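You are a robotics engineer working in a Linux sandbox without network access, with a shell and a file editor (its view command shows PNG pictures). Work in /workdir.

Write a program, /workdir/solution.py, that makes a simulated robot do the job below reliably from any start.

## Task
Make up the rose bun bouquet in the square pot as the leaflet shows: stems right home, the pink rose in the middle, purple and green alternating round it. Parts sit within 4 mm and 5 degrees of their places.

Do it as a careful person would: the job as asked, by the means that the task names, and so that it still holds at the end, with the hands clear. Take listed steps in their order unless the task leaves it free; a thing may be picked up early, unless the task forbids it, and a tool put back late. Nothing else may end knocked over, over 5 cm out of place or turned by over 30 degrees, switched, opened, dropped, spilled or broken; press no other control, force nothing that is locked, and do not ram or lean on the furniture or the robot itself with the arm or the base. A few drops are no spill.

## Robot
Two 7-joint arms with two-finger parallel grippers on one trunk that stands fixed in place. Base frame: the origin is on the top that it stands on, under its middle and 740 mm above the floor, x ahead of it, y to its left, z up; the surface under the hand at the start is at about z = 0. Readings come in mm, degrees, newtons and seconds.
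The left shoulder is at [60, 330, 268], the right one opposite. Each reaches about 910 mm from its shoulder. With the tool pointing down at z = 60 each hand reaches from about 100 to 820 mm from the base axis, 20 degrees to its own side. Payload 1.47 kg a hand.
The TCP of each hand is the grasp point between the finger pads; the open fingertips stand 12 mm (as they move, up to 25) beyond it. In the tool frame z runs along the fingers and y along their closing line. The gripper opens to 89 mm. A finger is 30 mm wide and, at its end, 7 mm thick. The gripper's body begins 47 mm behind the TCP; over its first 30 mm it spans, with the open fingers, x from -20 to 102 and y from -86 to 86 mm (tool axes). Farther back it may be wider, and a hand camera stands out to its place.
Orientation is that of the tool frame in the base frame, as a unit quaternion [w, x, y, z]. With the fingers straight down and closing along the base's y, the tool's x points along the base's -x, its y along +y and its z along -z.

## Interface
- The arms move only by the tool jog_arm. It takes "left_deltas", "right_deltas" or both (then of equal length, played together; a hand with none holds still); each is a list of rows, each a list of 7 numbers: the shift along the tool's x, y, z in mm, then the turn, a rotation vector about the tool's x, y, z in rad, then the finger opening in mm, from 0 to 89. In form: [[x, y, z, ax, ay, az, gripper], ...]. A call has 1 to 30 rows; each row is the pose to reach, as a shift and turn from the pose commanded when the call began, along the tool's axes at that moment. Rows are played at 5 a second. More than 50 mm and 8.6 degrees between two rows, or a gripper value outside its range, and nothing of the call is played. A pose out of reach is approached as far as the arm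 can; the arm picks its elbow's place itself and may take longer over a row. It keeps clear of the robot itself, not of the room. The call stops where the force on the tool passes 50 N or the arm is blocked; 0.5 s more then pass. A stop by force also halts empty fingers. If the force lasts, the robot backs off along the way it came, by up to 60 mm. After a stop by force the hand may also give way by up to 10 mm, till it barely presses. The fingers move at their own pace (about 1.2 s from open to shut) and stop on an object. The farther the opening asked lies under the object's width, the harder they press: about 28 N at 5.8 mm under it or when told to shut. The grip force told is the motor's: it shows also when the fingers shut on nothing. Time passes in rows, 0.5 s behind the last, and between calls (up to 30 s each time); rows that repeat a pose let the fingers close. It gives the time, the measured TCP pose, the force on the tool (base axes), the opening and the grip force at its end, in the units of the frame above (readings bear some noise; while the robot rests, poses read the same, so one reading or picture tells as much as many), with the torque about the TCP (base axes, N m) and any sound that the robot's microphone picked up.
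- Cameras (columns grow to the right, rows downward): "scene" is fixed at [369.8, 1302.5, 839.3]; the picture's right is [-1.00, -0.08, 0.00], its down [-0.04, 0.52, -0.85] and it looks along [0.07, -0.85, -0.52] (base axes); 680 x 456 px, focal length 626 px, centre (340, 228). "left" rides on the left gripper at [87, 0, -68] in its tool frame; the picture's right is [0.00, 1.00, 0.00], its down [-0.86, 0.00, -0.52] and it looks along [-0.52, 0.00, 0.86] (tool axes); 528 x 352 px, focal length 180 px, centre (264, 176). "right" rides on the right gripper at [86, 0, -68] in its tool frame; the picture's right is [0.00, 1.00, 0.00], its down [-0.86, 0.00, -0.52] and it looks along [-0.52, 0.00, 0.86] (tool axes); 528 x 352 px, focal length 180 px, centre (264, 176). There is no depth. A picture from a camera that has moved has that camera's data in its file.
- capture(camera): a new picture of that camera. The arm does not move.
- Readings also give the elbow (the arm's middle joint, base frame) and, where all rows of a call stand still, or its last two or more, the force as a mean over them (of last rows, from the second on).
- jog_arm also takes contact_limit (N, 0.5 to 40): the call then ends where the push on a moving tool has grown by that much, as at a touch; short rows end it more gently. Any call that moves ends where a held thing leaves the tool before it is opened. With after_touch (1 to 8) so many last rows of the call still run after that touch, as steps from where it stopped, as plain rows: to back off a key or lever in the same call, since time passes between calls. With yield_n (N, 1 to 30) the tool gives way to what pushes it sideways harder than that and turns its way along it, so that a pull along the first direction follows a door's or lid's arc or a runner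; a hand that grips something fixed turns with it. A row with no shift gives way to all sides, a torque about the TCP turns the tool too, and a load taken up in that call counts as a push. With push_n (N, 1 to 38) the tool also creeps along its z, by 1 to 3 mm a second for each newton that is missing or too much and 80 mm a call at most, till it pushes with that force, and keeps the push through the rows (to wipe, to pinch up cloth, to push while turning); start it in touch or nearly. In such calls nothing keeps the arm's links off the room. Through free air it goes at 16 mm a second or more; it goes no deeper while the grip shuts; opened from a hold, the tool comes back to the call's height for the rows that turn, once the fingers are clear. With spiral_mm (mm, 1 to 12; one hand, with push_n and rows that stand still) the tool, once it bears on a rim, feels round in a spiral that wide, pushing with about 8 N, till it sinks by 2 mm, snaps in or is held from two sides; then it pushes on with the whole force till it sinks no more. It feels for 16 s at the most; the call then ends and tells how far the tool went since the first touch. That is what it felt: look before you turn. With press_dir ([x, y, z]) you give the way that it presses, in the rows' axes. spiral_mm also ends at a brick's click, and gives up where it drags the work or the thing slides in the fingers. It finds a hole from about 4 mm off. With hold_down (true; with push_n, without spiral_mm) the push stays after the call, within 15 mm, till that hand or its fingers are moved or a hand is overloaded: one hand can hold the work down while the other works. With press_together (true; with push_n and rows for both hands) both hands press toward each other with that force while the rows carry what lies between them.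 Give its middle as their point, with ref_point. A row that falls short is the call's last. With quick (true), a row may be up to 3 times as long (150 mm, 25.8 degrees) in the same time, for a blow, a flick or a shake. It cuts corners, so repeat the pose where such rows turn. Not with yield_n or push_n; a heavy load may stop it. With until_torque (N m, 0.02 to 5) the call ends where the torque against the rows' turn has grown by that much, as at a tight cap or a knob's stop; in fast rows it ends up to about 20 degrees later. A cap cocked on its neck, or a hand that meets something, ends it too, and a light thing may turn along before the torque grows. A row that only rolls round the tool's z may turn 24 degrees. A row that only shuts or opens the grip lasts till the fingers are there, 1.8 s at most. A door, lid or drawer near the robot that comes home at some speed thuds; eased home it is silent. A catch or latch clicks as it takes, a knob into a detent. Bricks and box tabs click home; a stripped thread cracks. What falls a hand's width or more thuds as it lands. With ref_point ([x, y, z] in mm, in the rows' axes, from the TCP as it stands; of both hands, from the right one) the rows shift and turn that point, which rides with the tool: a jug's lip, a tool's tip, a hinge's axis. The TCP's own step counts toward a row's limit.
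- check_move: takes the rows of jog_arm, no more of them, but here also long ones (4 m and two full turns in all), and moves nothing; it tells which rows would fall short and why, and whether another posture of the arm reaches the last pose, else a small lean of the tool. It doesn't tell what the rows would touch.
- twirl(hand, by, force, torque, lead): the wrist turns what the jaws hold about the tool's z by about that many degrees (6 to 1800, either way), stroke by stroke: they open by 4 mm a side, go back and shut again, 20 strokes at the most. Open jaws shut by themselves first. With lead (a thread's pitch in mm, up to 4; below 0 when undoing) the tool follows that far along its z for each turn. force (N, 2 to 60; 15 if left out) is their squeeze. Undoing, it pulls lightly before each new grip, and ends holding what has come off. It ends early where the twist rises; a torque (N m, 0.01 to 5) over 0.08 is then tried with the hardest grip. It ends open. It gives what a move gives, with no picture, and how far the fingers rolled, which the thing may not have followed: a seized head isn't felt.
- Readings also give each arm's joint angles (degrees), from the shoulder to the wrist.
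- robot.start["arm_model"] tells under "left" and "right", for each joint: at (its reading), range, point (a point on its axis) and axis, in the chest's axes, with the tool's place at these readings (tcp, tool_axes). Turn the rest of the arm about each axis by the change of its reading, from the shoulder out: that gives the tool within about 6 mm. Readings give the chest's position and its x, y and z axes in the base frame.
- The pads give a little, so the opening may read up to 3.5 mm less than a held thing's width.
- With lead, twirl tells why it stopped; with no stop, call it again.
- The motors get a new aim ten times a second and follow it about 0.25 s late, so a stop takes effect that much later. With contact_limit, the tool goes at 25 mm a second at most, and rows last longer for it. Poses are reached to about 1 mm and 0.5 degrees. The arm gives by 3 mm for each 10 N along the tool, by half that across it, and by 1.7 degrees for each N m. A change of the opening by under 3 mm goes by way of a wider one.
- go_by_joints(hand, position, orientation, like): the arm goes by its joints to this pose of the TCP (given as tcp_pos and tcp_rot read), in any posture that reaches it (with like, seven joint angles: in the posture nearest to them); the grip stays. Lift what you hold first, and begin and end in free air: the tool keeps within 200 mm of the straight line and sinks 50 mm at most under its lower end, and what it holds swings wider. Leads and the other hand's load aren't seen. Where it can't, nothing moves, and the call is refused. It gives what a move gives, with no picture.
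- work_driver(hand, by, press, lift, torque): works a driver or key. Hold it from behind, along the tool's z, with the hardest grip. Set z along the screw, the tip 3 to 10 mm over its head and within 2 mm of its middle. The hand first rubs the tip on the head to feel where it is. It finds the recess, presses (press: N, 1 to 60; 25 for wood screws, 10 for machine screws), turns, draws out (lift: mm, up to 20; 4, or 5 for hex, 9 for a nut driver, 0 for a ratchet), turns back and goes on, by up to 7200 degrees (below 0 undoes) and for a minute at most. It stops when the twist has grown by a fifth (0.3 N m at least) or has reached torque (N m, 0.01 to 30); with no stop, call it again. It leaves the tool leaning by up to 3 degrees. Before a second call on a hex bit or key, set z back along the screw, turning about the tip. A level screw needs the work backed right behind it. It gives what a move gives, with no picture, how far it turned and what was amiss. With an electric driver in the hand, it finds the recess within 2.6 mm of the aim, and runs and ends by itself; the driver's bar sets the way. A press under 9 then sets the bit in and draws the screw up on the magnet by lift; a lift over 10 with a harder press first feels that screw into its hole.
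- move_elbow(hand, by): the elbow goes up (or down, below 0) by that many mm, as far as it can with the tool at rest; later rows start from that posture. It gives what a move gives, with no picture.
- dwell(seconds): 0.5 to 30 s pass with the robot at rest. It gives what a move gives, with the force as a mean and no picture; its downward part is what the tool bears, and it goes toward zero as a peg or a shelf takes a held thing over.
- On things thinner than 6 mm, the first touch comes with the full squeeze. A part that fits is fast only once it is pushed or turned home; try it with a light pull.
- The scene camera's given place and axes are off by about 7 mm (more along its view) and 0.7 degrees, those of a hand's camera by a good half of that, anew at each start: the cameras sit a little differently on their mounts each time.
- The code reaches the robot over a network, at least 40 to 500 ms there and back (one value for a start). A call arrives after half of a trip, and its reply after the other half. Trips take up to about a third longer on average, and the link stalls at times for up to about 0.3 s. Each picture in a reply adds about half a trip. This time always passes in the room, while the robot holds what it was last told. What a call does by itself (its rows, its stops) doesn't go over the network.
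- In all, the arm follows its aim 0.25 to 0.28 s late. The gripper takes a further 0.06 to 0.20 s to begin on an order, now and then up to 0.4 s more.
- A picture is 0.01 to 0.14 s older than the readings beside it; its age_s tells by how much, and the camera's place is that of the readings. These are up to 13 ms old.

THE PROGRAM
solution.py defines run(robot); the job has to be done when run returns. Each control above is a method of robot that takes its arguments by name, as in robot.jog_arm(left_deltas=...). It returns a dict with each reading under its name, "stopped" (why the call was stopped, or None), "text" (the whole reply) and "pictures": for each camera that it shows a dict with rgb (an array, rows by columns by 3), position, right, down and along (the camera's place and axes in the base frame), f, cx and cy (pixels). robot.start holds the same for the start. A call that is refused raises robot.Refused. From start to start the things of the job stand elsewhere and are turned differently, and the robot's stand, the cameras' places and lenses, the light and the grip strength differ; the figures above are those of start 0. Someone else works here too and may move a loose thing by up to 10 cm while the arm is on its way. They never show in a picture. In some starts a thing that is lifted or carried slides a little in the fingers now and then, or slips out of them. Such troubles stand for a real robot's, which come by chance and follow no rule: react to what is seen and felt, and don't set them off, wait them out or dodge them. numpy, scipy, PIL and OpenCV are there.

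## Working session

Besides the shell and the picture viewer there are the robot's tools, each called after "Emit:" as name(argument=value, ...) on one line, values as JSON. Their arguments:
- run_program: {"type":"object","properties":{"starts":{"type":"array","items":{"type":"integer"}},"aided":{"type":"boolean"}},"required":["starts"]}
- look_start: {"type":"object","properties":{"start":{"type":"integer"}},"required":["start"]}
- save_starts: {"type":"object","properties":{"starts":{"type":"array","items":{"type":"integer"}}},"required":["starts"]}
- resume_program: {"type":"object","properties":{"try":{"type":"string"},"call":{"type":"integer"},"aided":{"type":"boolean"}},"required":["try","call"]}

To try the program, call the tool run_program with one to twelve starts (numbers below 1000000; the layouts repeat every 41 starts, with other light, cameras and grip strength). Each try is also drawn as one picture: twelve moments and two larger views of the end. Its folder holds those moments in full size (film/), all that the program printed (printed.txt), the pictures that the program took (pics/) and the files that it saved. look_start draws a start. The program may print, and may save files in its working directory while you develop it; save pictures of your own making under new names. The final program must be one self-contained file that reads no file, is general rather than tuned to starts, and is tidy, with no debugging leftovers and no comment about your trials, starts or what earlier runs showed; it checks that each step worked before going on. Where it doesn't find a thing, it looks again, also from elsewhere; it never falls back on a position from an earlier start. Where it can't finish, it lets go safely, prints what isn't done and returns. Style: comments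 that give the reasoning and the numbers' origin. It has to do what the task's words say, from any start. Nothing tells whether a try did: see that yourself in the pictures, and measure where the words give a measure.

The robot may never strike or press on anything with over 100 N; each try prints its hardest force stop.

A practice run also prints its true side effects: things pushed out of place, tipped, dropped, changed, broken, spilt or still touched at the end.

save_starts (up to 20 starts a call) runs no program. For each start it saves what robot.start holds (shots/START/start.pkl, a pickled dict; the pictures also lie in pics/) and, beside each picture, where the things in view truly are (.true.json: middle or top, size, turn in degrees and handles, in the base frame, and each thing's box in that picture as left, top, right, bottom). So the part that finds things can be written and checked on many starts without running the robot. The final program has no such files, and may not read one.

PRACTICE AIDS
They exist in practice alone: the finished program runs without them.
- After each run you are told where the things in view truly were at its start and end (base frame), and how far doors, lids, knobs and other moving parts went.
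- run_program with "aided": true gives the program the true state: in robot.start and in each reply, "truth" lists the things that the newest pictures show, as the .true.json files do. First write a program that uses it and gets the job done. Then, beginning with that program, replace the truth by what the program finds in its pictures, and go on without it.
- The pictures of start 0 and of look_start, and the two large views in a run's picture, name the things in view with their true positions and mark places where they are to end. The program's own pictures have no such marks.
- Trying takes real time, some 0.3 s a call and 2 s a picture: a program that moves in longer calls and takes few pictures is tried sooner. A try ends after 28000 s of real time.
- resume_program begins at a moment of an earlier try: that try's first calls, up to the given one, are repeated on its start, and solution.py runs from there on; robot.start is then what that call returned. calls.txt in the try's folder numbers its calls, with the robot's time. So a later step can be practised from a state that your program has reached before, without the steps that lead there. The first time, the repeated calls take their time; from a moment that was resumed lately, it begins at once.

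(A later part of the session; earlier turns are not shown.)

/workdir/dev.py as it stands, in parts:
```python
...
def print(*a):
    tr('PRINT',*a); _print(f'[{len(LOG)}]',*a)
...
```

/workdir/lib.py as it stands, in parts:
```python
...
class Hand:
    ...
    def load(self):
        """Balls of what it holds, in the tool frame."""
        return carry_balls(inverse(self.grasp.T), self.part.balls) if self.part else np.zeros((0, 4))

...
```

Emit:
run_program(starts=[4,9,11,12,15,16,17,18,19,25], aided=true)

```text
start 4: the program ran to its end; ended at 1290 s after 640 calls; force stops 0; side effects: none; picture: runs/019_start4/film.png
truly, at the start (base frame, mm): square gift pot middle [405.0, 235.0, 44.0], turned 151.0 degrees; stem holder middle [570.0, 430.0, 82.0], turned -15.0 degrees; pink steamed rose middle [338.0, -74.0, 29.0], turned -128.0 degrees; cupped stem middle [844.0, 197.0, 15.0], turned 39.0 degrees; purple steamed rose middle [175.0, -5.0, 21.0], turned 89.0 degrees; cupped stem middle [660.0, 135.0, 15.0], turned 125.0 degrees; green steamed rose middle [195.0, -132.0, 25.0], turned -122.0 degrees; cupped stem middle [662.0, 66.0, 15.0], turned 30.0 degrees; purple steamed rose middle [421.0, -43.0, 29.0], turned 12.0 degrees; cupped stem middle [489.0, 95.0, 66.0], turned -134.0 degrees; green steamed rose middle [329.0, -162.0, 29.0], turned 82.0 degrees; leaflet middle [425.0, -313.0, 133.0], turned -132.0 degrees; bun board middle [338.0, -74.0, 4.0], turned -128.0 degrees; stem rack middle [578.0, 185.0, 20.0], turned -134.0 degrees
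truly, at the end (base frame, mm): square gift pot middle [405.0, 235.0, 44.0], turned 151.0 degrees; stem holder middle [405.0, 235.0, 128.0], turned -30.0 degrees; pink steamed rose middle [405.0, 235.0, 217.0], turned -86.0 degrees; cupped stem middle [446.0, 246.0, 114.0], turned -42.0 degrees; purple steamed rose middle [423.0, 169.0, 173.0], turned -168.0 degrees; cupped stem middle [417.0, 195.0, 114.0], turned 175.0 degrees; green steamed rose middle [471.0, 254.0, 173.0], turned -71.0 degrees; cupped stem middle [394.0, 276.0, 114.0], turned -99.0 degrees; purple steamed rose middle [387.0, 302.0, 173.0], turned 112.0 degrees; cupped stem middle [364.0, 224.0, 114.0], turned 66.0 degrees; green steamed rose middle [339.0, 217.0, 173.0], turned 153.0 degrees; leaflet middle [425.0, -313.0, 133.0], turned -132.0 degrees; bun board middle [338.0, -74.0, 4.0], turned -128.0 degrees; stem rack middle [578.0, 186.0, 20.0], turned -134.0 degrees
[59] Setback: no free way for the left arm.
[79] Setback: the holder is not where it was.
[226] Setback: the left hand fell short (stopped in row 8 (left hand): the held thing left the tool; the commanded pose is now the measured one).
[227] Setback: the left hand has lost its load.
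[283] Setback: the right hand fell short (stopped in row 8 (right hand): the held thing left the tool; the commanded pose is now the measured one).
[284] Setback: the right hand has lost its load.
[391] Setback: the stem has slipped.
[392] Setback: the left hand has lost its load.
[640] The bouquet is made up.
cpu 183

start 9: the program ran to its end; ended at 1103 s after 562 calls; force stops 0; side effects: none; picture: runs/019_start9/film.png
truly, at the start (base frame, mm): square gift pot middle [384.0, 242.0, 44.0], turned -43.0 degrees; stem holder middle [297.0, 73.0, 82.0], turned -154.0 degrees; pink steamed rose middle [584.0, 423.0, 29.0], turned 56.0 degrees; cupped stem middle [-32.0, 194.0, 15.0], turned -167.0 degrees; purple steamed rose middle [621.0, 332.0, 29.0], turned 149.0 degrees; cupped stem middle [138.0, 172.0, 66.0], turned 44.0 degrees; green steamed rose middle [676.0, 454.0, 29.0], turned -107.0 degrees; cupped stem middle [200.0, 233.0, 66.0], turned 44.0 degrees; purple steamed rose middle [484.0, 397.0, 29.0], turned 151.0 degrees; cupped stem middle [304.0, 341.0, 15.0], turned -116.0 degrees; green steamed rose middle [587.0, 511.0, 29.0], turned -94.0 degrees; leaflet middle [403.0, 645.0, 133.0], turned 40.0 degrees; bun board middle [584.0, 423.0, 4.0], turned 56.0 degrees; stem rack middle [168.0, 203.0, 20.0], turned 44.0 degrees
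truly, at the end (base frame, mm): square gift pot middle [384.0, 242.0, 44.0], turned -43.0 degrees; stem holder middle [385.0, 243.0, 128.0], turned -133.0 degrees; pink steamed rose middle [385.0, 242.0, 217.0], turned -18.0 degrees; cupped stem middle [427.0, 245.0, 114.0], turned -55.0 degrees; purple steamed rose middle [386.0, 174.0, 173.0], turned 87.0 degrees; cupped stem middle [343.0, 241.0, 114.0], turned -47.0 degrees; green steamed rose middle [316.0, 241.0, 173.0], turned 100.0 degrees; cupped stem middle [384.0, 285.0, 114.0], turned 176.0 degrees; purple steamed rose middle [383.0, 312.0, 173.0], turned -166.0 degrees; cupped stem middle [386.0, 201.0, 114.0], turned -157.0 degrees; green steamed rose middle [452.0, 244.0, 173.0], turned -120.0 degrees; bun board middle [584.0, 423.0, 4.0], turned 56.0 degrees
[205] Setback: a move of the left arm was refused: it found no way there; nothing moved.
[217] Setback: no free way for the right arm.
[228] Setback: no free way for the right arm.
[291] Setback: no free way for the right arm.
[293] Setback: no free way for the right arm.
[295] Setback: no free way for the right arm.
[297] Setback: no free way for the right arm.
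[299] Setback: no free way for the right arm.
[301] Setback: no free way for the right arm.
[562] The bouquet is made up.
cpu 192

start 11: the program ran to its end; ended at 610 s after 367 calls; force stops 0; side effects: none; picture: runs/019_start11/film.png
truly, at the start (base frame, mm): square gift pot middle [399.0, 11.0, 44.0], turned 66.0 degrees; stem holder middle [205.0, -81.0, 82.0], turned -7.0 degrees; pink steamed rose middle [672.0, 111.0, 29.0], turned -5.0 degrees; cupped stem middle [105.0, 201.0, 35.0], turned -3.0 degrees; purple steamed rose middle [628.0, -93.0, 21.0], turned 59.0 degrees; cupped stem middle [257.0, 281.0, 15.0], turned -76.0 degrees; green steamed rose middle [769.0, -124.0, 21.0], turned -121.0 degrees; cupped stem middle [328.0, 185.0, 58.0], turned 160.0 degrees; purple steamed rose middle [589.0, 137.0, 29.0], turned -123.0 degrees; cupped stem middle [473.0, 152.0, 15.0], turned -145.0 degrees; green steamed rose middle [747.0, 134.0, 29.0], turned 27.0 degrees; stem rack middle [230.0, 148.0, 20.0], turned 0.0 degrees; leaflet middle [685.0, 377.0, 133.0], turned -2.0 degrees; bun board middle [672.0, 111.0, 4.0], turned -5.0 degrees
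truly, at the end (base frame, mm): square gift pot middle [399.0, 11.0, 44.0], turned 66.0 degrees; stem holder middle [398.0, 10.0, 128.0], turned -24.0 degrees; pink steamed rose middle [397.0, 12.0, 217.0], turned -179.0 degrees; cupped stem middle [414.0, -29.0, 114.0], turned 152.0 degrees; purple steamed rose middle [374.0, 75.0, 173.0], turned 132.0 degrees; cupped stem middle [437.0, 26.0, 114.0], turned -38.0 degrees; green steamed rose middle [334.0, -15.0, 173.0], turned -17.0 degrees; cupped stem middle [359.0, -5.0, 114.0], turned -178.0 degrees; purple steamed rose middle [424.0, -53.0, 173.0], turned 175.0 degrees; cupped stem middle [383.0, 50.0, 114.0], turned -16.0 degrees; green steamed rose middle [462.0, 36.0, 173.0], turned 21.0 degrees; stem rack middle [230.0, 148.0, 20.0], turned 0.0 degrees
[367] The bouquet is made up.
cpu 80

start 12: the program ran to its end; ended at 655 s after 391 calls; force stops 0; side effects: none; picture: runs/019_start12/film.png
truly, at the start (base frame, mm): square gift pot middle [354.0, 159.0, 44.0], turned 133.0 degrees; stem holder middle [453.0, 383.0, 82.0], turned -83.0 degrees; pink steamed rose middle [245.0, -44.0, 29.0], turned -140.0 degrees; cupped stem middle [803.0, 450.0, 15.0], turned -134.0 degrees; purple steamed rose middle [246.0, 91.0, 25.0], turned 89.0 degrees; cupped stem middle [692.0, 204.0, 66.0], turned -128.0 degrees; green steamed rose middle [126.0, -66.0, 29.0], turned 72.0 degrees; cupped stem middle [700.0, 131.0, 35.0], turned 44.0 degrees; purple steamed rose middle [343.0, -36.0, 29.0], turned -150.0 degrees; cupped stem middle [621.0, 17.0, 15.0], turned -68.0 degrees; green steamed rose middle [247.0, -138.0, 29.0], turned -162.0 degrees; leaflet middle [439.0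, -258.0, 133.0], turned -135.0 degrees; bun board middle [245.0, -44.0, 4.0], turned -140.0 degrees
truly, at the end (base frame, mm): square gift pot middle [354.0, 159.0, 44.0], turned 133.0 degrees; stem holder middle [354.0, 160.0, 128.0], turned -137.0 degrees; pink steamed rose middle [352.0, 160.0, 217.0], turned -95.0 degrees; cupped stem middle [396.0, 158.0, 114.0], turned -41.0 degrees; purple steamed rose middle [423.0, 157.0, 173.0], turned 86.0 degrees; cupped stem middle [356.0, 202.0, 114.0], turned 171.0 degrees; green steamed rose middle [353.0, 91.0, 173.0], turned 82.0 degrees; cupped stem middle [312.0, 161.0, 114.0], turned -17.0 degrees; purple steamed rose middle [286.0, 161.0, 173.0], turned -138.0 degrees; cupped stem middle [353.0, 117.0, 114.0], turned -139.0 degrees; green steamed rose middle [356.0, 228.0, 173.0], turned -74.0 degrees; leaflet middle [439.0, -258.0, 133.0], turned -135.0 degrees; stem rack middle [666.0, 168.0, 20.0], turned -128.0 degrees
[391] The bouquet is made up.
cpu 87

start 15: the program ran to its end; ended at 1005 s after 492 calls; force stops 0; side effects: none; picture: runs/019_start15/film.png
truly, at the start (base frame, mm): square gift pot middle [396.0, 127.0, 44.0], turned -1.0 degrees; stem holder middle [289.0, 323.0, 82.0], turned 29.0 degrees; pink steamed rose middle [256.0, -26.0, 29.0], turned -131.0 degrees; cupped stem middle [816.0, 427.0, 15.0], turned -140.0 degrees; purple steamed rose middle [253.0, 86.0, 29.0], turned 140.0 degrees; cupped stem middle [756.0, 351.0, 35.0], turned -35.0 degrees; green steamed rose middle [171.0, -52.0, 29.0], turned -61.0 degrees; cupped stem middle [667.0, 94.0, 15.0], turned 122.0 degrees; purple steamed rose middle [340.0, -1.0, 29.0], turned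 9.0 degrees; cupped stem middle [604.0, 209.0, 15.0], turned -37.0 degrees; green steamed rose middle [241.0, -114.0, 29.0], turned 79.0 degrees; leaflet middle [463.0, -273.0, 133.0], turned -137.0 degrees; bun board middle [256.0, -26.0, 4.0], turned -131.0 degrees
truly, at the end (base frame, mm): square gift pot middle [396.0, 127.0, 44.0], turned -1.0 degrees; stem holder middle [397.0, 128.0, 128.0], turned -91.0 degrees; pink steamed rose middle [397.0, 127.0, 217.0], turned -142.0 degrees; cupped stem middle [368.0, 158.0, 114.0], turned -90.0 degrees; purple steamed rose middle [350.0, 177.0, 173.0], turned -109.0 degrees; cupped stem middle [367.0, 98.0, 114.0], turned -78.0 degrees; green steamed rose middle [446.0, 175.0, 173.0], turned 22.0 degrees; cupped stem middle [427.0, 157.0, 114.0], turned -2.0 degrees; purple steamed rose middle [445.0, 79.0, 173.0], turned -3.0 degrees; cupped stem middle [427.0, 98.0, 114.0], turned 112.0 degrees; green steamed rose middle [348.0, 80.0, 173.0], turned 110.0 degrees; bun board middle [256.0, -26.0, 4.0], turned -131.0 degrees
[389] Setback: the purple rose does not sit right.
[492] The bouquet is made up.
cpu 116

start 16: the program ran to its end; ended at 772 s after 455 calls; force stops 0; side effects: none; picture: runs/019_start16/film.png
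truly, at the start (base frame, mm): square gift pot middle [482.0, 196.0, 44.0], turned 36.0 degrees; stem holder middle [611.0, 378.0, 82.0], turned -45.0 degrees; pink steamed rose middle [367.0, -15.0, 29.0], turned -122.0 degrees; cupped stem middle [854.0, 507.0, 15.0], turned -172.0 degrees; purple steamed rose middle [366.0, 74.0, 29.0], turned -122.0 degrees; cupped stem middle [815.0, 316.0, 15.0], turned -29.0 degrees; green steamed rose middle [245.0, -19.0, 25.0], turned 154.0 degrees; cupped stem middle [716.0, 225.0, 35.0], turned 176.0 degrees; purple steamed rose middle [489.0, -13.0, 25.0], turned -25.0 degrees; cupped stem middle [650.0, 84.0, 15.0], turned -52.0 degrees; green steamed rose middle [367.0, -103.0, 29.0], turned 88.0 degrees; leaflet middle [509.0, -232.0, 133.0], turned -137.0 degrees; bun board middle [367.0, -15.0, 4.0], turned -122.0 degrees; ball of twine middle [296.0, -437.0, 35.0], turned -135.0 degrees
truly, at the end (base frame, mm): square gift pot middle [482.0, 196.0, 44.0], turned 36.0 degrees; stem holder middle [481.0, 195.0, 128.0], turned -54.0 degrees; pink steamed rose middle [482.0, 195.0, 217.0], turned -96.0 degrees; cupped stem middle [475.0, 154.0, 114.0], turned -95.0 degrees; purple steamed rose middle [492.0, 263.0, 173.0], turned -55.0 degrees; cupped stem middle [488.0, 237.0, 114.0], turned 70.0 degrees; green steamed rose middle [549.0, 187.0, 173.0], turned 179.0 degrees; cupped stem middle [523.0, 189.0, 114.0], turned -82.0 degrees; purple steamed rose middle [472.0, 127.0, 173.0], turned -63.0 degrees; cupped stem middle [440.0, 201.0, 114.0], turned 113.0 degrees; green steamed rose middle [413.0, 204.0, 173.0], turned 96.0 degrees; leaflet middle [509.0, -232.0, 133.0], turned -137.0 degrees; ball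 of twine middle [296.0, -437.0, 35.0], turned -135.0 degrees
[455] The bouquet is made up.
cpu 96

start 17: the program ran to its end; ended at 3740 s after 1768 calls; force stops 0; side effects: none; picture: runs/019_start17/film.png
truly, at the start (base frame, mm): square gift pot middle [232.0, 331.0, 44.0], turned -68.0 degrees; stem holder middle [209.0, 584.0, 82.0], turned -91.0 degrees; pink steamed rose middle [211.0, 100.0, 29.0], turned -106.0 degrees; cupped stem middle [453.0, 738.0, 15.0], turned -135.0 degrees; purple steamed rose middle [125.0, 151.0, 26.0], turned 173.0 degrees; cupped stem middle [513.0, 547.0, 17.0], turned 174.0 degrees; green steamed rose middle [156.0, 34.0, 29.0], turned 142.0 degrees; cupped stem middle [512.0, 442.0, 15.0], turned 178.0 degrees; purple steamed rose middle [321.0, 133.0, 26.0], turned 149.0 degrees; cupped stem middle [387.0, 365.0, 15.0], turned -38.0 degrees; green steamed rose middle [236.0, 15.0, 29.0], turned 104.0 degrees; leaflet middle [555.0, 42.0, 133.0], turned -97.0 degrees; bun board middle [211.0, 100.0, 4.0], turned -106.0 degrees; stem rack middle [348.0, 570.0, 20.0], turned -90.0 degrees
truly, at the end (base frame, mm): square gift pot middle [232.0, 331.0, 44.0], turned -68.0 degrees; stem holder middle [231.0, 330.0, 128.0], turned 112.0 degrees; pink steamed rose middle [211.0, 100.0, 29.0], turned -106.0 degrees; cupped stem middle [-39.0, 830.0, 15.0], turned 20.0 degrees; purple steamed rose middle [125.0, 151.0, 26.0], turned 173.0 degrees; cupped stem middle [557.0, 582.0, 15.0], turned -166.0 degrees; green steamed rose middle [156.0, 34.0, 29.0], turned 142.0 degrees; cupped stem middle [65.0, 583.0, 15.0], turned -116.0 degrees; purple steamed rose middle [321.0, 133.0,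 26.0], turned 149.0 degrees; cupped stem middle [189.0, 911.0, 15.0], turned -107.0 degrees; green steamed rose middle [236.0, 15.0, 29.0], turned 104.0 degrees; ball of twine middle [568.0, -250.0, 35.0], turned -90.0 degrees; leaflet middle [555.0, 42.0, 133.0], turned -97.0 degrees; stem rack middle [348.0, 570.0, 20.0], turned -90.0 degrees
[104] Setback: a move of the left arm was refused: it found no way there; nothing moved.
[139] Setback: a move of the left arm was refused: it found no way there; nothing moved.
[176] Setback: a move of the left arm was refused: it found no way there; nothing moved.
[259] Setback: a move of the left arm was refused: it found no way there; nothing moved.
[296] Setback: a move of the left arm was refused: it found no way there; nothing moved.
[328] Setback: a move of the left arm was refused: it found no way there; nothing moved.
[418] Setback: a move of the left arm was refused: it found no way there; nothing moved.
[434] Setback: the stem is not where it was.
[503] Setback: a move of the left arm was refused: it found no way there; nothing moved.
[608] Setback: a move of the left arm was refused: it found no way there; nothing moved.
[637] Setback: a move of the left arm was refused: it found no way there; nothing moved.
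[1411] Setback: no free way for the left arm.
[1454] Setback: the stem has shifted.
[1768] Not done: 4 x stem, 2 x green rose, 2 x purple rose, 1 x pink rose.
cpu 743

start 18: the program ran to its end; ended at 833 s after 417 calls; force stops 0; side effects: none; picture: runs/019_start18/film.png
truly, at the start (base frame, mm): square gift pot middle [373.0, 229.0, 44.0], turned 106.0 degrees; stem holder middle [196.0, 8.0, 82.0], turned -29.0 degrees; pink steamed rose middle [500.0, 488.0, 29.0], turned 49.0 degrees; cupped stem middle [13.0, 207.0, 15.0], turned -70.0 degrees; purple steamed rose middle [620.0, 300.0, 21.0], turned 173.0 degrees; cupped stem middle [102.0, 158.0, 66.0], turned 47.0 degrees; green steamed rose middle [587.0, 524.0, 29.0], turned 162.0 degrees; cupped stem middle [155.0, 437.0, 15.0], turned 147.0 degrees; purple steamed rose middle [415.0, 463.0, 29.0], turned -171.0 degrees; cupped stem middle [219.0, 282.0, 66.0], turned 47.0 degrees; green steamed rose middle [514.0, 576.0, 29.0], turned -101.0 degrees; leaflet middle [369.0, 715.0, 133.0], turned 38.0 degrees; bun board middle [500.0, 488.0, 4.0], turned 49.0 degrees; stem rack middle [131.0, 191.0, 20.0], turned 47.0 degrees
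truly, at the end (base frame, mm): square gift pot middle [373.0, 229.0, 44.0], turned 106.0 degrees; stem holder middle [373.0, 228.0, 128.0], turned -74.0 degrees; pink steamed rose middle [372.0, 227.0, 217.0], turned 24.0 degrees; cupped stem middle [353.0, 191.0, 114.0], turned -176.0 degrees; purple steamed rose middle [405.0, 289.0, 173.0], turned -158.0 degrees; cupped stem middle [393.0, 265.0, 114.0], turned 166.0 degrees; green steamed rose middle [433.0, 197.0, 173.0], turned 72.0 degrees; cupped stem middle [410.0, 208.0, 114.0], turned -121.0 degrees; purple steamed rose middle [341.0, 167.0, 173.0], turned 118.0 degrees; cupped stem middle [336.0, 248.0, 114.0], turned 11.0 degrees; green steamed rose middle [313.0, 261.0, 173.0], turned 59.0 degrees
[417] The bouquet is made up.
cpu 103

start 19: the program ran to its end; ended at 1064 s after 586 calls; force stops 0; side effects: none; picture: runs/019_start19/film.png
truly, at the start (base frame, mm): square gift pot middle [399.0, 161.0, 44.0], turned -150.0 degrees; stem holder middle [516.0, 321.0, 82.0], turned 76.0 degrees; pink steamed rose middle [289.0, -44.0, 29.0], turned -143.0 degrees; cupped stem middle [856.0, 350.0, 15.0], turned -152.0 degrees; purple steamed rose middle [239.0, 208.0, 21.0], turned 174.0 degrees; cupped stem middle [750.0, 228.0, 15.0], turned 103.0 degrees; green steamed rose middle [180.0, 51.0, 21.0], turned -17.0 degrees; cupped stem middle [729.0, 98.0, 15.0], turned -24.0 degrees; purple steamed rose middle [400.0, -53.0, 29.0], turned -165.0 degrees; cupped stem middle [478.0, 104.0, 15.0], turned 25.0 degrees; green steamed rose middle [258.0, -127.0, 29.0], turned 67.0 degrees; leaflet middle [406.0, -290.0, 133.0], turned -132.0 degrees; bun board middle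 [289.0, -44.0, 4.0], turned -143.0 degrees; stem rack middle [649.0, 228.0, 20.0], turned -135.0 degrees
truly, at the end (base frame, mm): square gift pot middle [399.0, 161.0, 44.0], turned -150.0 degrees; stem holder middle [399.0, 162.0, 128.0], turned 30.0 degrees; pink steamed rose middle [398.0, 163.0, 217.0], turned -135.0 degrees; cupped stem middle [388.0, 121.0, 114.0], turned 157.0 degrees; purple steamed rose middle [466.0, 145.0, 173.0], turned 137.0 degrees; cupped stem middle [410.0, 203.0, 114.0], turned -46.0 degrees; green steamed rose middle [379.0, 96.0, 173.0], turned -12.0 degrees; cupped stem middle [358.0, 173.0, 114.0], turned 144.0 degrees; purple steamed rose middle [333.0, 179.0, 173.0], turned -141.0 degrees; cupped stem middle [440.0, 151.0, 114.0], turned 163.0 degrees; green steamed rose middle [418.0, 228.0, 173.0], turned 153.0 degrees; bun board middle [289.0, -44.0, 4.0], turned -143.0 degrees
[126] Setback: the stem has shifted.
[132] Setback: the stem is not where it was.
[258] Setback: there is no way to get a stem into its place.
[268] Setback: there is no way to get a stem into its place.
[280] Setback: there is no way to get a stem into its place.
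[586] The bouquet is made up.
cpu 160

start 25: the program ran to its end; ended at 1887 s after 1039 calls; force stops 0; side effects: none; picture: runs/019_start25/film.png
truly, at the start (base frame, mm): square gift pot middle [452.0, 230.0, 44.0], turned -11.0 degrees; stem holder middle [583.0, 532.0, 82.0], turned 29.0 degrees; pink steamed rose middle [292.0, 26.0, 29.0], turned -102.0 degrees; cupped stem middle [845.0, 494.0, 15.0], turned -130.0 degrees; purple steamed rose middle [287.0, 304.0, 21.0], turned 172.0 degrees; cupped stem middle [819.0, 267.0, 15.0], turned 124.0 degrees; green steamed rose middle [230.0, -37.0, 29.0], turned -32.0 degrees; cupped stem middle [756.0, 261.0, 35.0], turned -14.0 degrees; purple steamed rose middle [354.0, 90.0, 29.0], turned 38.0 degrees; cupped stem middle [683.0, 158.0, 15.0], turned -55.0 degrees; green steamed rose middle [322.0, -57.0, 29.0], turned 108.0 degrees; leaflet middle [491.0, -242.0, 133.0], turned -131.0 degrees; bun board middle [292.0, 26.0, 4.0], turned -102.0 degrees; stem rack middle [720.0, 298.0, 20.0], turned -135.0 degrees
truly, at the end (base frame, mm): square gift pot middle [452.0, 230.0, 44.0], turned -11.0 degrees; stem holder middle [451.0, 229.0, 128.0], turned 169.0 degrees; pink steamed rose middle [292.0, 26.0, 29.0], turned -102.0 degrees; cupped stem middle [475.0, 194.0, 114.0], turned 125.0 degrees; purple steamed rose middle [394.0, 191.0, 173.0], turned 166.0 degrees; cupped stem middle [486.0, 252.0, 114.0], turned -6.0 degrees; green steamed rose middle [489.0, 172.0, 173.0], turned -65.0 degrees; cupped stem middle [428.0, 265.0, 114.0], turned 115.0 degrees; purple steamed rose middle [529.0, 184.0, 23.0], turned -83.0 degrees; cupped stem middle [416.0,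 206.0, 114.0], turned 169.0 degrees; green steamed rose middle [413.0, 286.0, 173.0], turned -142.0 degrees; bun board middle [292.0, 26.0, 4.0], turned -102.0 degrees
[240] Setback: the left arm was stopped: stopped (left hand): the held thing left the tool; the commanded pose is now the measured one.
[241] Setback: the left hand has lost its load.
[393] Setback: the left hand fell short (stopped in row 8 (left hand): the held thing left the tool; the commanded pose is now the measured one).
[394] Setback: the left hand has lost its load.
[483] Setback: the stem is not to be found.
[597] Setback: the purple rose does not sit right.
[657] Setback: the left arm was stopped: stopped (left hand): the held thing left the tool; the commanded pose is now the measured one.
[658] Setback: the left hand has lost its load.
[764] Setback: seen from close by, the left hand cannot take the purple rose.
[775] Setback: there is no way to get a purple rose into its place.
[786] Setback: there is no way to get a purple rose into its place.
[844] Setback: seen from close by, the left hand cannot take the purple rose.
[855] Setback: there is no way to get a purple rose into its place.
[867] Setback: there is no way to get a purple rose into its place.
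[925] Setback: seen from close by, the right hand cannot take the purple rose.
[937] Setback: there is no way to get a purple rose into its place.
[949] Setback: there is no way to get a purple rose into its place.
[1012] Setback: seen from close by, the right hand cannot take the purple rose.
[1023] Setback: there is no way to get a purple rose into its place.
[1036] Setback: there is no way to get a purple rose into its place.
[1039] Not done: 1 x purple rose, 1 x pink rose.
cpu 315
```

```bash
cd /workdir; grep -v '  pic' runs/019_start17/trace.txt | grep -v '    fit' | cut -c1-230 | head -120
```

```text
[40] survey -> 18 views, walls 2, missing [] hol[210. 585.  95.] pot[231. 331.  50.] ste[363. 332.  24.] ste[513. 484.  25.] ste[423. 768.  24.] ste[517. 588.  25.] gre[234.  15.  23.] gre[154.  33.  23.] pur[319. 133.  24.] pur[1
[40] inspect 
[40] plan_transfer -> holder [209.9 585.   95.4] cost 7.2 left 20/53 open 71 direct 1.1s
[52] plan_transfer -> holder [209.6 584.6  95. ] cost 9.0 left 20/53 open 71 direct 1.2s
[52] pick 
[57]    jog_arm left [207.5, 586.7, 165.6] F [0.4, -0.1, 0.3] w 70.9 0.1 
[61] fit 
[63] insert 
[65]    jog_arm left [235.3, 329.8, 264.5] F [0.1, 0.1, -1.1] w 53.9 27.0 
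[68]    jog_arm left [235.0, 330.1, 212.3] F [-0.2, -0.2, -0.5] w 53.9 26.6 ['stopped in row 19 (left hand): touch']
[70] inspect 
[75] plan_transfer -> stem [516.5 588.3  24.6] cost 9.4 left 58/53 open 71 direct 2.2s
[80] plan_transfer -> stem [516.4 588.   24.5] cost 11.5 left 58/53 open 71 direct 0.4s
[80] pick 
[85]    jog_arm left [515.0, 601.7, 36.4] F [-0.3, 0.4, 1.3] w 70.8 0.0 
[89] fit 
[96] insert 
[97] REFUSED go_by_joints it found no way there; nothing moved {'hand': 'left', 'position': [136.2, 381.0, 269.5], 'orientation': [0.4, 0.7, 0.4, -0.3], 'like': [-72.8, -26.6, -3.1, 147.8, 14.1, 121.5, -10.4]}
[98] REFUSED go_by_joints it found no way there; nothing moved {'hand': 'left', 'position': [136.2, 381.0, 269.5], 'orientation': [0.4, 0.7, 0.4, -0.3], 'like': [-72.8, -26.6, -3.1, 147.8, 14.1, 121.5, -10.4]}
[99] REFUSED go_by_joints it found no way there; nothing moved {'hand': 'left', 'position': [136.2, 381.0, 269.5], 'orientation': [0.4, 0.7, 0.4, -0.3], 'like': [-72.8, -26.6, -3.1, 147.8, 14.1, 121.5, -10.4]}
[100] REFUSED go_by_joints it found no way there; nothing moved {'hand': 'left', 'position': [136.2, 381.0, 269.5], 'orientation': [0.4, 0.7, 0.4, -0.3], 'like': [-72.8, -26.6, -3.1, 147.8, 14.1, 121.5, -10.4]}
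[100] PRINT Setback: a move of the left arm was refused: it found no way there; nothing moved.
[101] lay_down 
[104]    jog_arm left [183.5, 886.9, 36.3] F [0.2, 0.2, -0.9] w 54.0 27.4 ['stopped in row 26 (left hand): touch']
[106] inspect 
[106] plan_transfer -> stem [172.2 878.5  24.1] cost 14.4 left 58/53 open 71 direct 8.6s
[111] plan_transfer -> stem [170.8 878.7  24.3] cost 16.4 left 58/53 open 71 direct 2.0s
[111] pick 
[115]    jog_arm left [180.9, 884.6, 38.2] F [-0.4, -0.1, 0.2] w 70.7 0.0 
[119] fit 
[127] insert 
[128] REFUSED go_by_joints it found no way there; nothing moved {'hand': 'left', 'position': [137.3, 382.9, 268.3], 'orientation': [0.5, 0.7, 0.4, -0.3], 'like': [-72.5, -25.4, -2.8, 147.4, 14.1, 121.3, -10.6]}
[129] REFUSED go_by_joints it found no way there; nothing moved {'hand': 'left', 'position': [137.3, 382.9, 268.3], 'orientation': [0.5, 0.7, 0.4, -0.3], 'like': [-72.5, -25.4, -2.8, 147.4, 14.1, 121.3, -10.6]}
[130] REFUSED go_by_joints it found no way there; nothing moved {'hand': 'left', 'position': [137.3, 382.9, 268.3], 'orientation': [0.5, 0.7, 0.4, -0.3], 'like': [-72.5, -25.4, -2.8, 147.4, 14.1, 121.3, -10.6]}
[131]    go_by_joints left [141.5, 395.1, 260.8] F [1.1, 11.1, -0.2] w 54.3 26.3 ['the left upper arm leant on something, up to 11 N']
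[131] REFUSED go_by_joints it found no way there; nothing moved {'hand': 'left', 'position': [137.3, 382.9, 268.3], 'orientation': [0.5, 0.7, 0.4, -0.3], 'like': [-72.5, -25.4, -2.8, 147.4, 14.1, 121.3, -10.6]}
[131] PRINT Setback: a move of the left arm was refused: it found no way there; nothing moved.
[132]    jog_arm left [141.4, 395.2, 260.7] F [2.0, 8.0, 0.1] w 54.3 27.5 ['the left upper arm leant on something, up to 8 N']
[132] lay_down 
[133]    go_by_joints left [146.9, 483.0, 223.6] F [-0.3, 0.4, -0.6] w 54.3 26.7 ['the left upper arm leant on something, up to 8 N']
[137]    jog_arm left [219.9, -116.3, 37.6] F [-0.3, 0.5, 0.3] w 53.8 26.8 ['stopped in row 26 (left hand): touch']
[139] inspect 
[139] plan_transfer -> stem [ 215.5 -126.4   24.1] cost 21.0 left 58/53 open 71 direct 9.3s
[145] plan_transfer -> stem [ 211.  -127.    24.6] cost 23.0 left 58/53 open 71 direct 2.0s
[145] pick 
[149]    jog_arm left [212.3, -115.2, 35.9] F [1.2, 0.4, -0.3] w 71.0 0.0 
[153] fit 
[161] insert 
[162] REFUSED go_by_joints it found no way there; nothing moved {'hand': 'left', 'position': [137.4, 379.9, 268.1], 'orientation': [0.4, 0.7, 0.4, -0.3], 'like': [-71.7, -26.5, -2.3, 147.7, 13.9, 121.2, -10.8]}
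[163] REFUSED go_by_joints it found no way there; nothing moved {'hand': 'left', 'position': [137.4, 379.9, 268.1], 'orientation': [0.4, 0.7, 0.4, -0.3], 'like': [-71.7, -26.5, -2.3, 147.7, 13.9, 121.2, -10.8]}
[164]    go_by_joints left [133.6, 402.3, 259.1] F [-0.9, 9.2, -0.1] w 54.1 27.2 ['the left upper arm leant on something, up to 9 N']
[164] REFUSED go_by_joints it found no way there; nothing moved {'hand': 'left', 'position': [137.4, 379.9, 268.1], 'orientation': [0.4, 0.7, 0.4, -0.3], 'like': [-71.7, -26.5, -2.3, 147.7, 13.9, 121.2, -10.8]}
[164] REFUSED go_by_joints it found no way there; nothing moved {'hand': 'left', 'position': [135.3, 390.7, 263.1], 'orientation': [0.4, 0.7, 0.4, -0.3], 'like': [-70.2, -27.0, -2.2, 146.8, 12.1, 119.0, -9.4]}
[164] PRINT Setback: a move of the left arm was refused: it found no way there; nothing moved.
[165]    jog_arm left [133.6, 402.2, 259.1] F [-0.3, 8.9, -0.4] w 54.1 27.0 ['the left upper arm leant on something, up to 7 N']
[165] lay_down 
[166]    go_by_joints left [151.5, 483.2, 262.0] F [-0.8, 1.1, 0.2] w 54.1 26.9 ['the left upper arm leant on something, up to 7 N']
[170]    jog_arm left [261.7, -160.6, 35.2] F [1.0, -0.3, 0.4] w 54.1 26.6 ['stopped in row 26 (left hand): touch']
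[216] survey -> 14 views, walls 2, missing [] hol*[231. 331. 141.] pot*[231. 331.  50.] ste[ 249. -157.   24.] ste[362. 332.  25.] ste[423. 768.  25.] ste[507. 472.  25.] gre[234.  15.  25.] gre[155.  33.  27.] pur[127. 150.  26.]
[216] inspect 
[221] plan_transfer -> stem [507.4 472.   24.8] cost 23.3 left 25/53 open 71 direct 8.9s
[229] plan_transfer -> stem [507.4 471.7  24.5] cost 25.1 left 25/53 open 71 direct 2.2s
[229] pick 
[234]    jog_arm left [506.9, 488.0, 33.0] F [1.0, -0.3, 0.6] w 70.7 0.0 
[238] fit 
[241] insert 
[241] REFUSED go_by_joints it found no way there; nothing moved {'hand': 'left', 'position': [137.9, 373.2, 274.1], 'orientation': [0.1, 1.0, 0.0, -0.0], 'like': [-7.0, -79.9, -16.1, 155.1, -5.9, 110.2, -6.4]}
[242] REFUSED go_by_joints it found no way there; nothing moved {'hand': 'left', 'position': [137.9, 373.2, 274.1], 'orientation': [0.1, 1.0, 0.0, -0.0], 'like': [-7.0, -79.9, -16.1, 155.1, -5.9, 110.2, -6.4]}
[242] REFUSED go_by_joints it found no way there; nothing moved {'hand': 'left', 'position': [136.9, 375.3, 304.6], 'orientation': [0.1, 1.0, 0.0, -0.0], 'like': [-6.4, -76.6, -15.1, 149.1, -4.7, 112.8, -6.0]}
[243] REFUSED go_by_joints it found no way there; nothing moved {'hand': 'left', 'position': [136.9, 375.3, 304.6], 'orientation': [0.1, 1.0, 0.0, -0.0], 'like': [-6.4, -76.6, -15.1, 149.1, -4.7, 112.8, -6.0]}
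[243] PRINT Setback: a move of the left arm was refused: it found no way there; nothing moved.
[244] lay_down 
[247]    jog_arm left [84.4, 724.3, 33.0] F [0.1, 0.1, 1.4] w 54.0 26.3 ['stopped in row 26 (left hand): touch']
[249] inspect 
[249] plan_transfer -> stem [ 249.1 -156.5   24.1] cost 26.3 left 58/53 open 71 direct 9.1s
[257] plan_transfer -> stem [ 249.4 -156.9   24.2] cost 28.1 left 58/53 open 71 direct 2.1s
[257] pick 
[261]    jog_arm left [260.1, -160.4, 35.7] F [0.2, -0.5, -0.4] w 70.8 0.0 
[265] fit 
[274] insert 
[274] REFUSED go_by_joints it found no way there; nothing moved {'hand': 'left', 'position': [137.1, 380.1, 268.1], 'orientation': [0.4, 0.7, 0.4, -0.3], 'like': [-72.2, -26.9, -2.7, 148.0, 14.1, 121.1, -10.4]}
[275] REFUSED go_by_joints it found no way there; nothing moved {'hand': 'left', 'position': [137.1, 380.1, 268.1], 'orientation': [0.4, 0.7, 0.4, -0.3], 'like': [-72.2, -26.9, -2.7, 148.0, 14.1, 121.1, -10.4]}
[276] REFUSED go_by_joints it found no way there; nothing moved {'hand': 'left', 'position': [137.1, 380.1, 268.1], 'orientation': [0.4, 0.7, 0.4, -0.3], 'like': [-72.2, -26.9, -2.7, 148.0, 14.1, 121.1, -10.4]}
[276] REFUSED go_by_joints it found no way there; nothing moved {'hand': 'left', 'position': [149.3, 392.3, 260.8], 'orientation': [0.4, 0.7, 0.5, -0.4], 'like': [-65.4, -25.1, -4.3, 146.0, 13.9, 117.6, 8.3]}
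[276] PRINT Setback: a move of the left arm was refused: it found no way there; nothing moved.
[277] lay_down 
[282]    jog_arm left [367.2, -123.0, 36.6] F [-0.5, 0.7, 0.8] w 54.0 27.2 ['stopped in row 25 (left hand): touch']
[284] inspect 
[284] plan_transfer -> stem [ 70.2 734.4  24.1] cost 27.7 left 25/53 open 71 direct 8.5s
[291] plan_transfer -> stem [ 70.8 733.3  24.4] cost 29.5 left 25/53 open 71 direct 1.8s
[291] pick 
[296]    jog_arm left [84.4, 723.4, 32.1] F [-0.1, -0.2, -0.3] w 71.2 0.1 
[300] fit 
[302] insert 
[302] REFUSED go_by_joints it found no way there; nothing moved {'hand': 'left', 'position': [137.0, 373.4, 275.3], 'orientation': [0.1, 1.0, 0.0, -0.0], 'like': [-6.7, -79.4, -16.1, 154.7, -6.0, 110.6, -6.4]}
[303] REFUSED go_by_joints it found no way there; nothing moved {'hand': 'left', 'position': [137.0, 373.4, 275.3], 'orientation': [0.1, 1.0, 0.0, -0.0], 'like': [-6.7, -79.4, -16.1, 154.7, -6.0, 110.6, -6.4]}
[303] REFUSED go_by_joints it found no way there; nothing moved {'hand': 'left', 'position': [136.4, 375.5, 306.3], 'orientation': [0.1, 1.0, 0.0, -0.0], 'like': [-5.9, -76.0, -15.1, 148.6, -4.8, 113.2, -5.9]}
[304] REFUSED go_by_joints it found no way there; nothing moved {'hand': 'left', 'position': [136.4, 375.5, 306.3], 'orientation': [0.1, 1.0, 0.0, -0.0], 'like': [-5.9, -76.0, -15.1, 148.6, -4.8, 113.2, -5.9]}
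[304] PRINT Setback: a move of the left arm was refused: it found no way there; nothing moved.
[305] lay_down 
[309]    jog_arm left [-15.9, 687.6, 31.5] F [0.1, 0.9, 0.3] w 53.9 26.7 ['stopped in row 26 (left hand): touch']
[353] survey -> 14 views, walls 2, missing [] hol*[231. 331. 141.] pot*[231. 331.  50.] ste[362. 332.  24.] ste[ 356. -131.   23.] ste[423. 767.  24.] ste[-23. 667.  25.] gre[234.  15.  26.] gre[155.  33.  26.] pur[318. 132.  26.]
[353] inspect 
[360] plan_transfer -> stem [ 355.5 -131.    23.1] cost 32.3 left 58/53 open 71 direct 8.8s
[368] plan_transfer -> stem [ 355.5 -130.5   24.8] cost 34.3 left 58/53 open 71 direct 1.7s
[368] pick 
[372]    jog_arm left [361.8, -120.0, 37.2] F [0.1, 0.2, -0.4] w 70.7 0.1 
[376] fit 
[386] insert 
[388] REFUSED go_by_joints it found no way there; nothing moved {'hand': 'left', 'position': [137.0, 381.3, 268.4], 'orientation': [0.4, 0.7, 0.4, -0.3], 'like': [-72.3, -25.8, -2.7, 147.6, 14.0, 121.3, -10.1]}
[389] REFUSED go_by_joints it found no way there; nothing moved {'hand': 'left', 'position': [137.0, 381.3, 268.4], 'orientation': [0.4, 0.7, 0.4, -0.3], 'like': [-72.3, -25.8, -2.7, 147.6, 14.0, 121.3, -10.1]}
[389] REFUSED go_by_joints it found no way there; nothing moved {'hand': 'left', 'position': [137.5, 393.0, 253.8], 'orientation': [0.3, 0.7, 0.5, -0.4], 'like': [-67.0, -27.3, -0.7, 147.0, 10.8, 116.5, 5.1]}
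[390] REFUSED go_by_joints it found no way there; nothing moved {'hand': 'left', 'position': [137.5, 393.0, 253.8], 'orientation': [0.3, 0.7, 0.5, -0.4], 'like': [-67.0, -27.3, -0.7, 147.0, 10.8, 116.5, 5.1]}
[390] PRINT Setback: a move of the left arm was refused: it found no way there; nothing moved.
[391] lay_down 
[396]    jog_arm left [309.2, -116.5, 37.8] F [0.8, 0.2, 1.2] w 54.4 27.0 ['stopped in row 26 (left hand): touch']
[398] inspect 
[398] plan_transfer -> stem [423.2 767.4  24.2] cost 34.0 left 25/53 open 71 direct 10.2s
[406] PRINT Setback: the stem is not where it was.
[445] survey -> 14 views, walls 2, missing [] hol*[231. 331. 141.] pot*[231. 331.  50.] ste[362. 332.  24.] ste[498. 739.  25.] ste[-23. 667.  24.] ste[ 295. -117.   24.] gre[235.  15.  27.] gre[155.  34.  26.] pur[319. 133.  25.]
```

View /workdir/runs/019_start17/film.png

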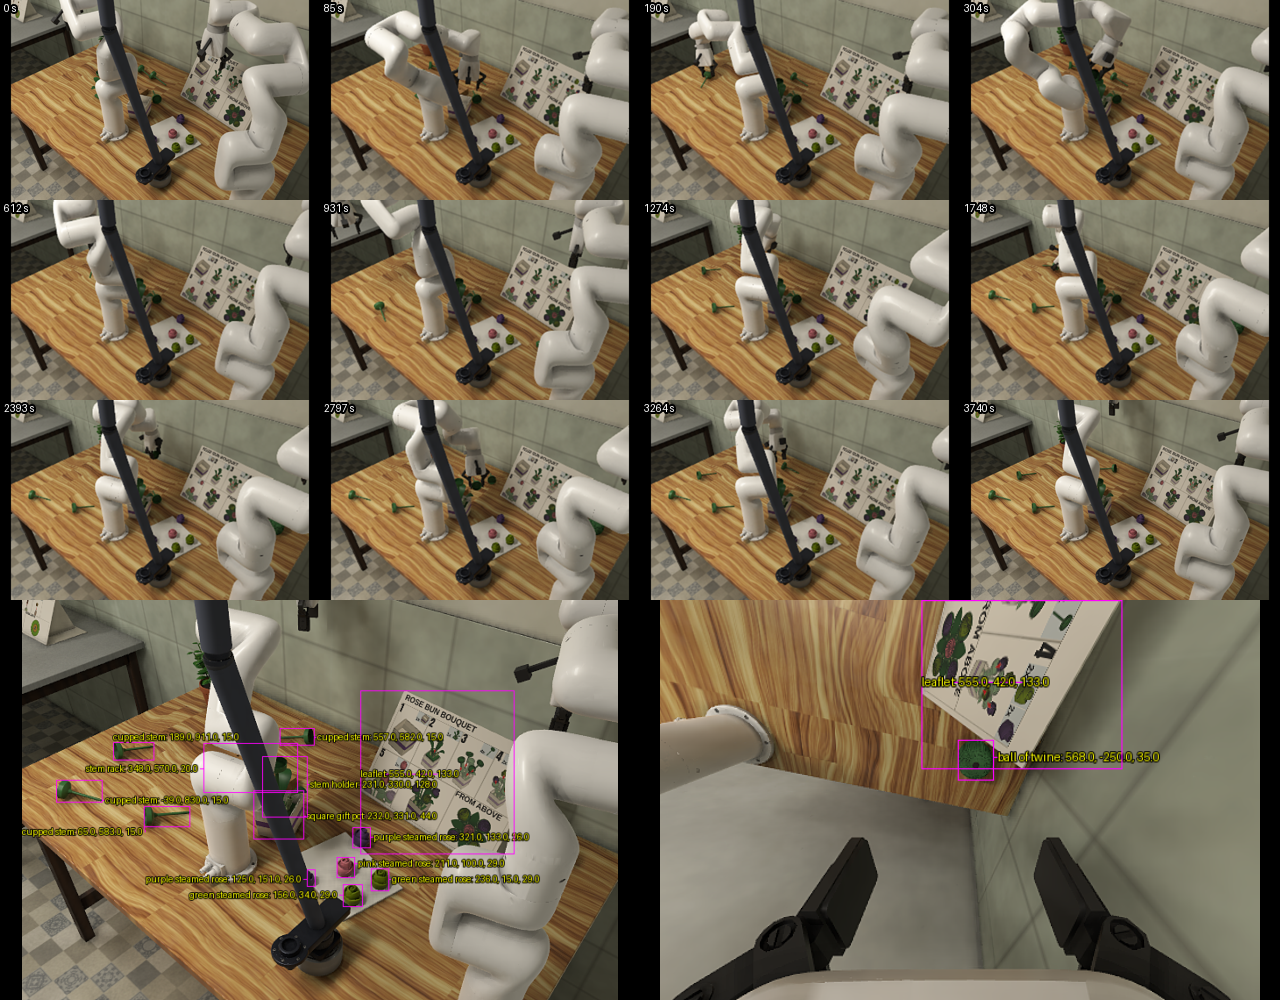

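```bash
cd /workdir; python3 - <<'EOF'
import json,glob,numpy as np
for s in range(30):
    T={}
    for f in glob.glob(f'shots/{s}/pics/*.true.json'):
        d=json.load(open(f)); d=d if isinstance(d,list) else d.get('things',d)
        for t in d:
            if 'gift' in t['name']: T=t
    if T: c=T['centre']; print(s,c,T['yaw'],round(np.hypot(c[0]-60,c[1]-330)),round(np.hypot(c[0]-60,c[1]+330)),end=' || ')
EOF
echo; grep -l leant runs/019*/trace.txt; grep -v '  pic' runs/019_start17/trace.txt | grep -v '    fit' | cut -c1-200 | sed -n '190,240p'; cat t2.py
```

```text
0 [346.0, 177.0, 44.0] 163.0 324 582 || 1 [414.0, 241.0, 44.0] -35.0 365 672 || 2 [364.0, -281.0, 44.0] 107.0 682 308 || 3 [213.0, 239.0, 44.0] -127.0 178 589 || 4 [405.0, 235.0, 44.0] 151.0 358 662 || 5 [418.0, -30.0, 44.0] -74.0 508 467 || 6 [419.0, 253.0, 44.0] 49.0 367 685 || 7 [280.0, 323.0, 44.0] -80.0 220 689 || 8 [377.0, 209.0, 44.0] -143.0 339 625 || 9 [384.0, 242.0, 44.0] -43.0 336 657 || 10 [378.0, 188.0, 44.0] 82.0 348 608 || 11 [399.0, 11.0, 44.0] 66.0 465 481 || 12 [354.0, 159.0, 44.0] 133.0 340 571 || 13 [395.0, 376.0, 44.0] 35.0 338 781 || 14 [400.0, 181.0, 44.0] 133.0 371 614 || 15 [396.0, 127.0, 44.0] -1.0 393 567 || 16 [482.0, 196.0, 44.0] 36.0 443 674 || 17 [232.0, 331.0, 44.0] -68.0 172 683 || 18 [373.0, 229.0, 44.0] 106.0 329 641 || 19 [399.0, 161.0, 44.0] -150.0 379 597 || 20 [326.0, 204.0, 44.0] 141.0 294 597 || 21 [457.0, 187.0, 44.0] -130.0 422 652 || 22 [382.0, 196.0, 44.0] -127.0 349 617 || 23 [368.0, 180.0, 44.0] -148.0 343 596 || 24 [409.0, 149.0, 44.0] -154.0 393 593 || 25 [452.0, 230.0, 44.0] -11.0 405 684 || 26 [264.0, 85.0, 44.0] -51.0 319 462 || 27 [549.0, 278.0, 44.0] -137.0 492 780 || 28 [427.0, 99.0, 44.0] -177.0 434 565 || 29 [405.0, 250.0, 44.0] -56.0 354 675 ||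 
runs/019_start17/trace.txt
[675] lay_down 
[679]    jog_arm left [-58.6, 877.7, 37.1] F [0.1, 0.2, 0.5] w 52.1 27.1 ['stopped in row 26 (left hand): touch']
[681] inspect 
[681] plan_transfer -> stem [198.6 946.5  24.1] cost 45.2 left -78/53 open 71 relay [182.9 751.1   2.8] 6.0s
[687] plan_transfer -> stem [198.9 946.4  25.1] cost 47.2 left -78/53 open 71 relay [461.8 784.9   2.8] 2.1s
[687] pick 
[691]    jog_arm left [190.8, 948.9, 38.3] F [-0.8, 0.9, -0.6] w 70.7 0.1 
[695] lay_down 
[699]    jog_arm left [555.5, 734.9, 38.8] F [-0.4, -0.5, 0.0] w 53.9 26.2 ['stopped in row 26 (left hand): touch']
[701] inspect 
[701] plan_transfer -> stem [547.9 738.8  24.1] cost 45.0 left -78/53 open 71 relay [155.1 885.4   2.8] 6.4s
[707] plan_transfer -> stem [548.2 739.5  24.7] cost 47.2 left 78/53 open 71 relay [321.9 939.1   2.8] 1.8s
[707] pick 
[711]    jog_arm left [555.6, 736.3, 38.1] F [0.3, 0.7, 0.2] w 70.8 0.0 
[715] lay_down 
[719]    jog_arm left [306.4, 834.9, 38.2] F [0.2, -0.3, 0.9] w 54.0 26.9 ['stopped in row 26 (left hand): touch']
[721] inspect 
[721] plan_transfer -> stem [304.9 842.9  24.1] cost 45.1 left 78/53 open 71 relay [108.6 882.4   2.8] 7.0s
[727] plan_transfer -> stem [306.4 842.4  24.6] cost 47.1 left 78/53 open 71 relay [626.2 541.7   2.8] 1.9s
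[727] pick 
[732]    jog_arm left [307.1, 834.4, 37.5] F [-0.1, 0.0, 0.3] w 70.8 0.0 
[736] lay_down 
[740]    jog_arm left [553.4, 619.1, 38.3] F [0.8, 0.0, 0.7] w 53.9 27.1 ['stopped in row 26 (left hand): touch']
[742] inspect 
[742] plan_transfer -> stem [559.  612.5  24.1] cost 45.2 left 78/53 open 71 relay [214.6 886.    2.8] 7.1s
[747] plan_transfer -> stem [558.3 612.5  24.1] cost 47.1 left -60/53 open 71 relay [606.1 504.3   2.8] 2.0s
[747] pick 
[751]    jog_arm left [551.2, 620.0, 38.3] F [-0.4, -0.9, 0.1] w 70.8 0.1 
[755] lay_down 
[758]    jog_arm left [570.2, 606.6, 38.2] F [0.9, -0.3, 0.4] w 54.2 26.9 ['stopped in row 26 (left hand): touch']
[760] inspect 
[760] plan_transfer -> stem [573.4 596.4  24.1] cost 45.1 left -60/53 open 71 relay [163.4 651.    2.8] 5.8s
[765] plan_transfer -> stem [574.2 595.4  24.6] cost 47.2 left -78/53 open 71 relay [167.4 626.3   2.8] 1.8s
[765] pick 
[769]    jog_arm left [571.4, 602.0, 38.4] F [-0.7, -1.0, -0.6] w 71.1 0.1 
[773] lay_down 
[776]    jog_arm left [161.7, 732.3, 37.8] F [-1.0, 0.6, 0.7] w 54.1 27.3 ['stopped in row 26 (left hand): touch']
[778] inspect 
[778] plan_transfer -> stem [158.2 723.5  24.1] cost 45.1 left -78/53 open 71 relay [570.5 501.6   2.8] 6.3s
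[783] plan_transfer -> stem [165.6 723.1  24.2] cost 47.1 left -78/53 open 71 relay [317.1 893.4   2.8] 2.3s
[783] pick 
[787]    jog_arm left [166.5, 730.2, 36.8] F [0.2, 0.4, -0.2] w 70.7 0.0 
[791] lay_down 
[794]    jog_arm left [214.9, 918.7, 38.1] F [0.0, 0.5, 0.8] w 54.0 27.4 ['stopped in row 26 (left hand): touch']
[796] inspect 
[796] plan_transfer -> stem [222.7 918.4  24.1] cost 45.1 left -78/53 open 71 relay [631.5 522.4   2.8] 6.8s
[801] plan_transfer -> stem [220.8 912.8  24.3] cost 47.2 left -78/53 open 71 relay [322.5 938.1   2.8] 1.8s
[801] pick 
[805]    jog_arm left [211.7, 914.6, 37.2] F [0.1, 0.4, 0.3] w 70.6 0.0 
[809] lay_down 
[813]    jog_arm left [347.7, 834.7, 36.9] F [0.1, -0.5, 0.4] w 54.0 26.8 ['stopped in row 26 (left hand): touch']
from fake import *
import sys
def truth_stock(s,truth):
    parts,fix,walls=truth_parts(truth); st=Stock.__new__(Stock); st.parts=parts
    g=lambda n:[pose(np.array(t['centre'])*[1,1,0],turn(UP*t['yaw']*DEG)) for t in truth if n in t['name']]
    st.board=g('board')[0]; lf=g('leaflet'); rk=g('rack')
    if not rk:
        sm=[p for p in parts if p.name=='stem' and p.tilt<.1]
    st.fixtures=[leaflet_solid(lf[0],8) if lf else Cylinder(pose([2e3,0,0]),0,1,1),Box(st.board@pose(4*UP),BOARD_HALF),Box(rk[0]@pose(20*UP),np.add(RACK_HALF,(2,1,0))) if rk else Cylinder(pose([2e3,0,0]),0,1,1)]
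    B=st.board; c=np.mean([p.centre for p in parts],0)*[1,1,0]; n=B[:3,1]*np.sign(B[:3,1]@c); e=B[:3,0]
    st.corners=np.array([c+a*e+b*n for a,b in((-750,-380),(750,-380),(750,330),(-750,330))])
    return st,walls
if __name__=='__main__':
  for s in map(int,sys.argv[1:]):
    t0=time.time(); F=Fake(s); job=Job(F); room=job.room; room.stock,room.walls=truth_stock(s,F.start['truth']); st=room.stock; out=[]
    for it in range(20):
        step=job.next_step()
        if not step: break
        parts=[p for p in st.named(step[0]) if p.seat is None]
        pl=plan_transfer(room,parts,step[1],room.hands,lambda h,*but:room.solids(*but)+h.other.shoulder())
        if not pl.part:
            out.append(f'NONE-{step[0]}{[p.centre.round() for p in parts]}'); pl=Plan(0,parts[0],None,step[1][0],None)
        else: out.append(f"{step[0][0]}{pl.cost:.0f}{pl.pick.hand.name[0]}{np.degrees(np.arctan2(-pl.pick.grasp.T[2,0],-pl.pick.grasp.T[2,2])):.0f}{'r' if pl.pick.grasp.width<10 else ''}{'>' if pl.rest is not None else ''}")
        if pl.rest is not None: pl.part.T=pl.rest
        elif step[0]=='holder': pl.part.T=pl.place.base.T@IN_POT; st.seat(pl.part,np.eye(4)); st.seat(pl.place.base,inverse(IN_POT))
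        else: st.seat(pl.part,pl.place.base.seat@pl.place.offset)
    print(s,' '.join(out),round(time.time()-t0),flush=True)
```

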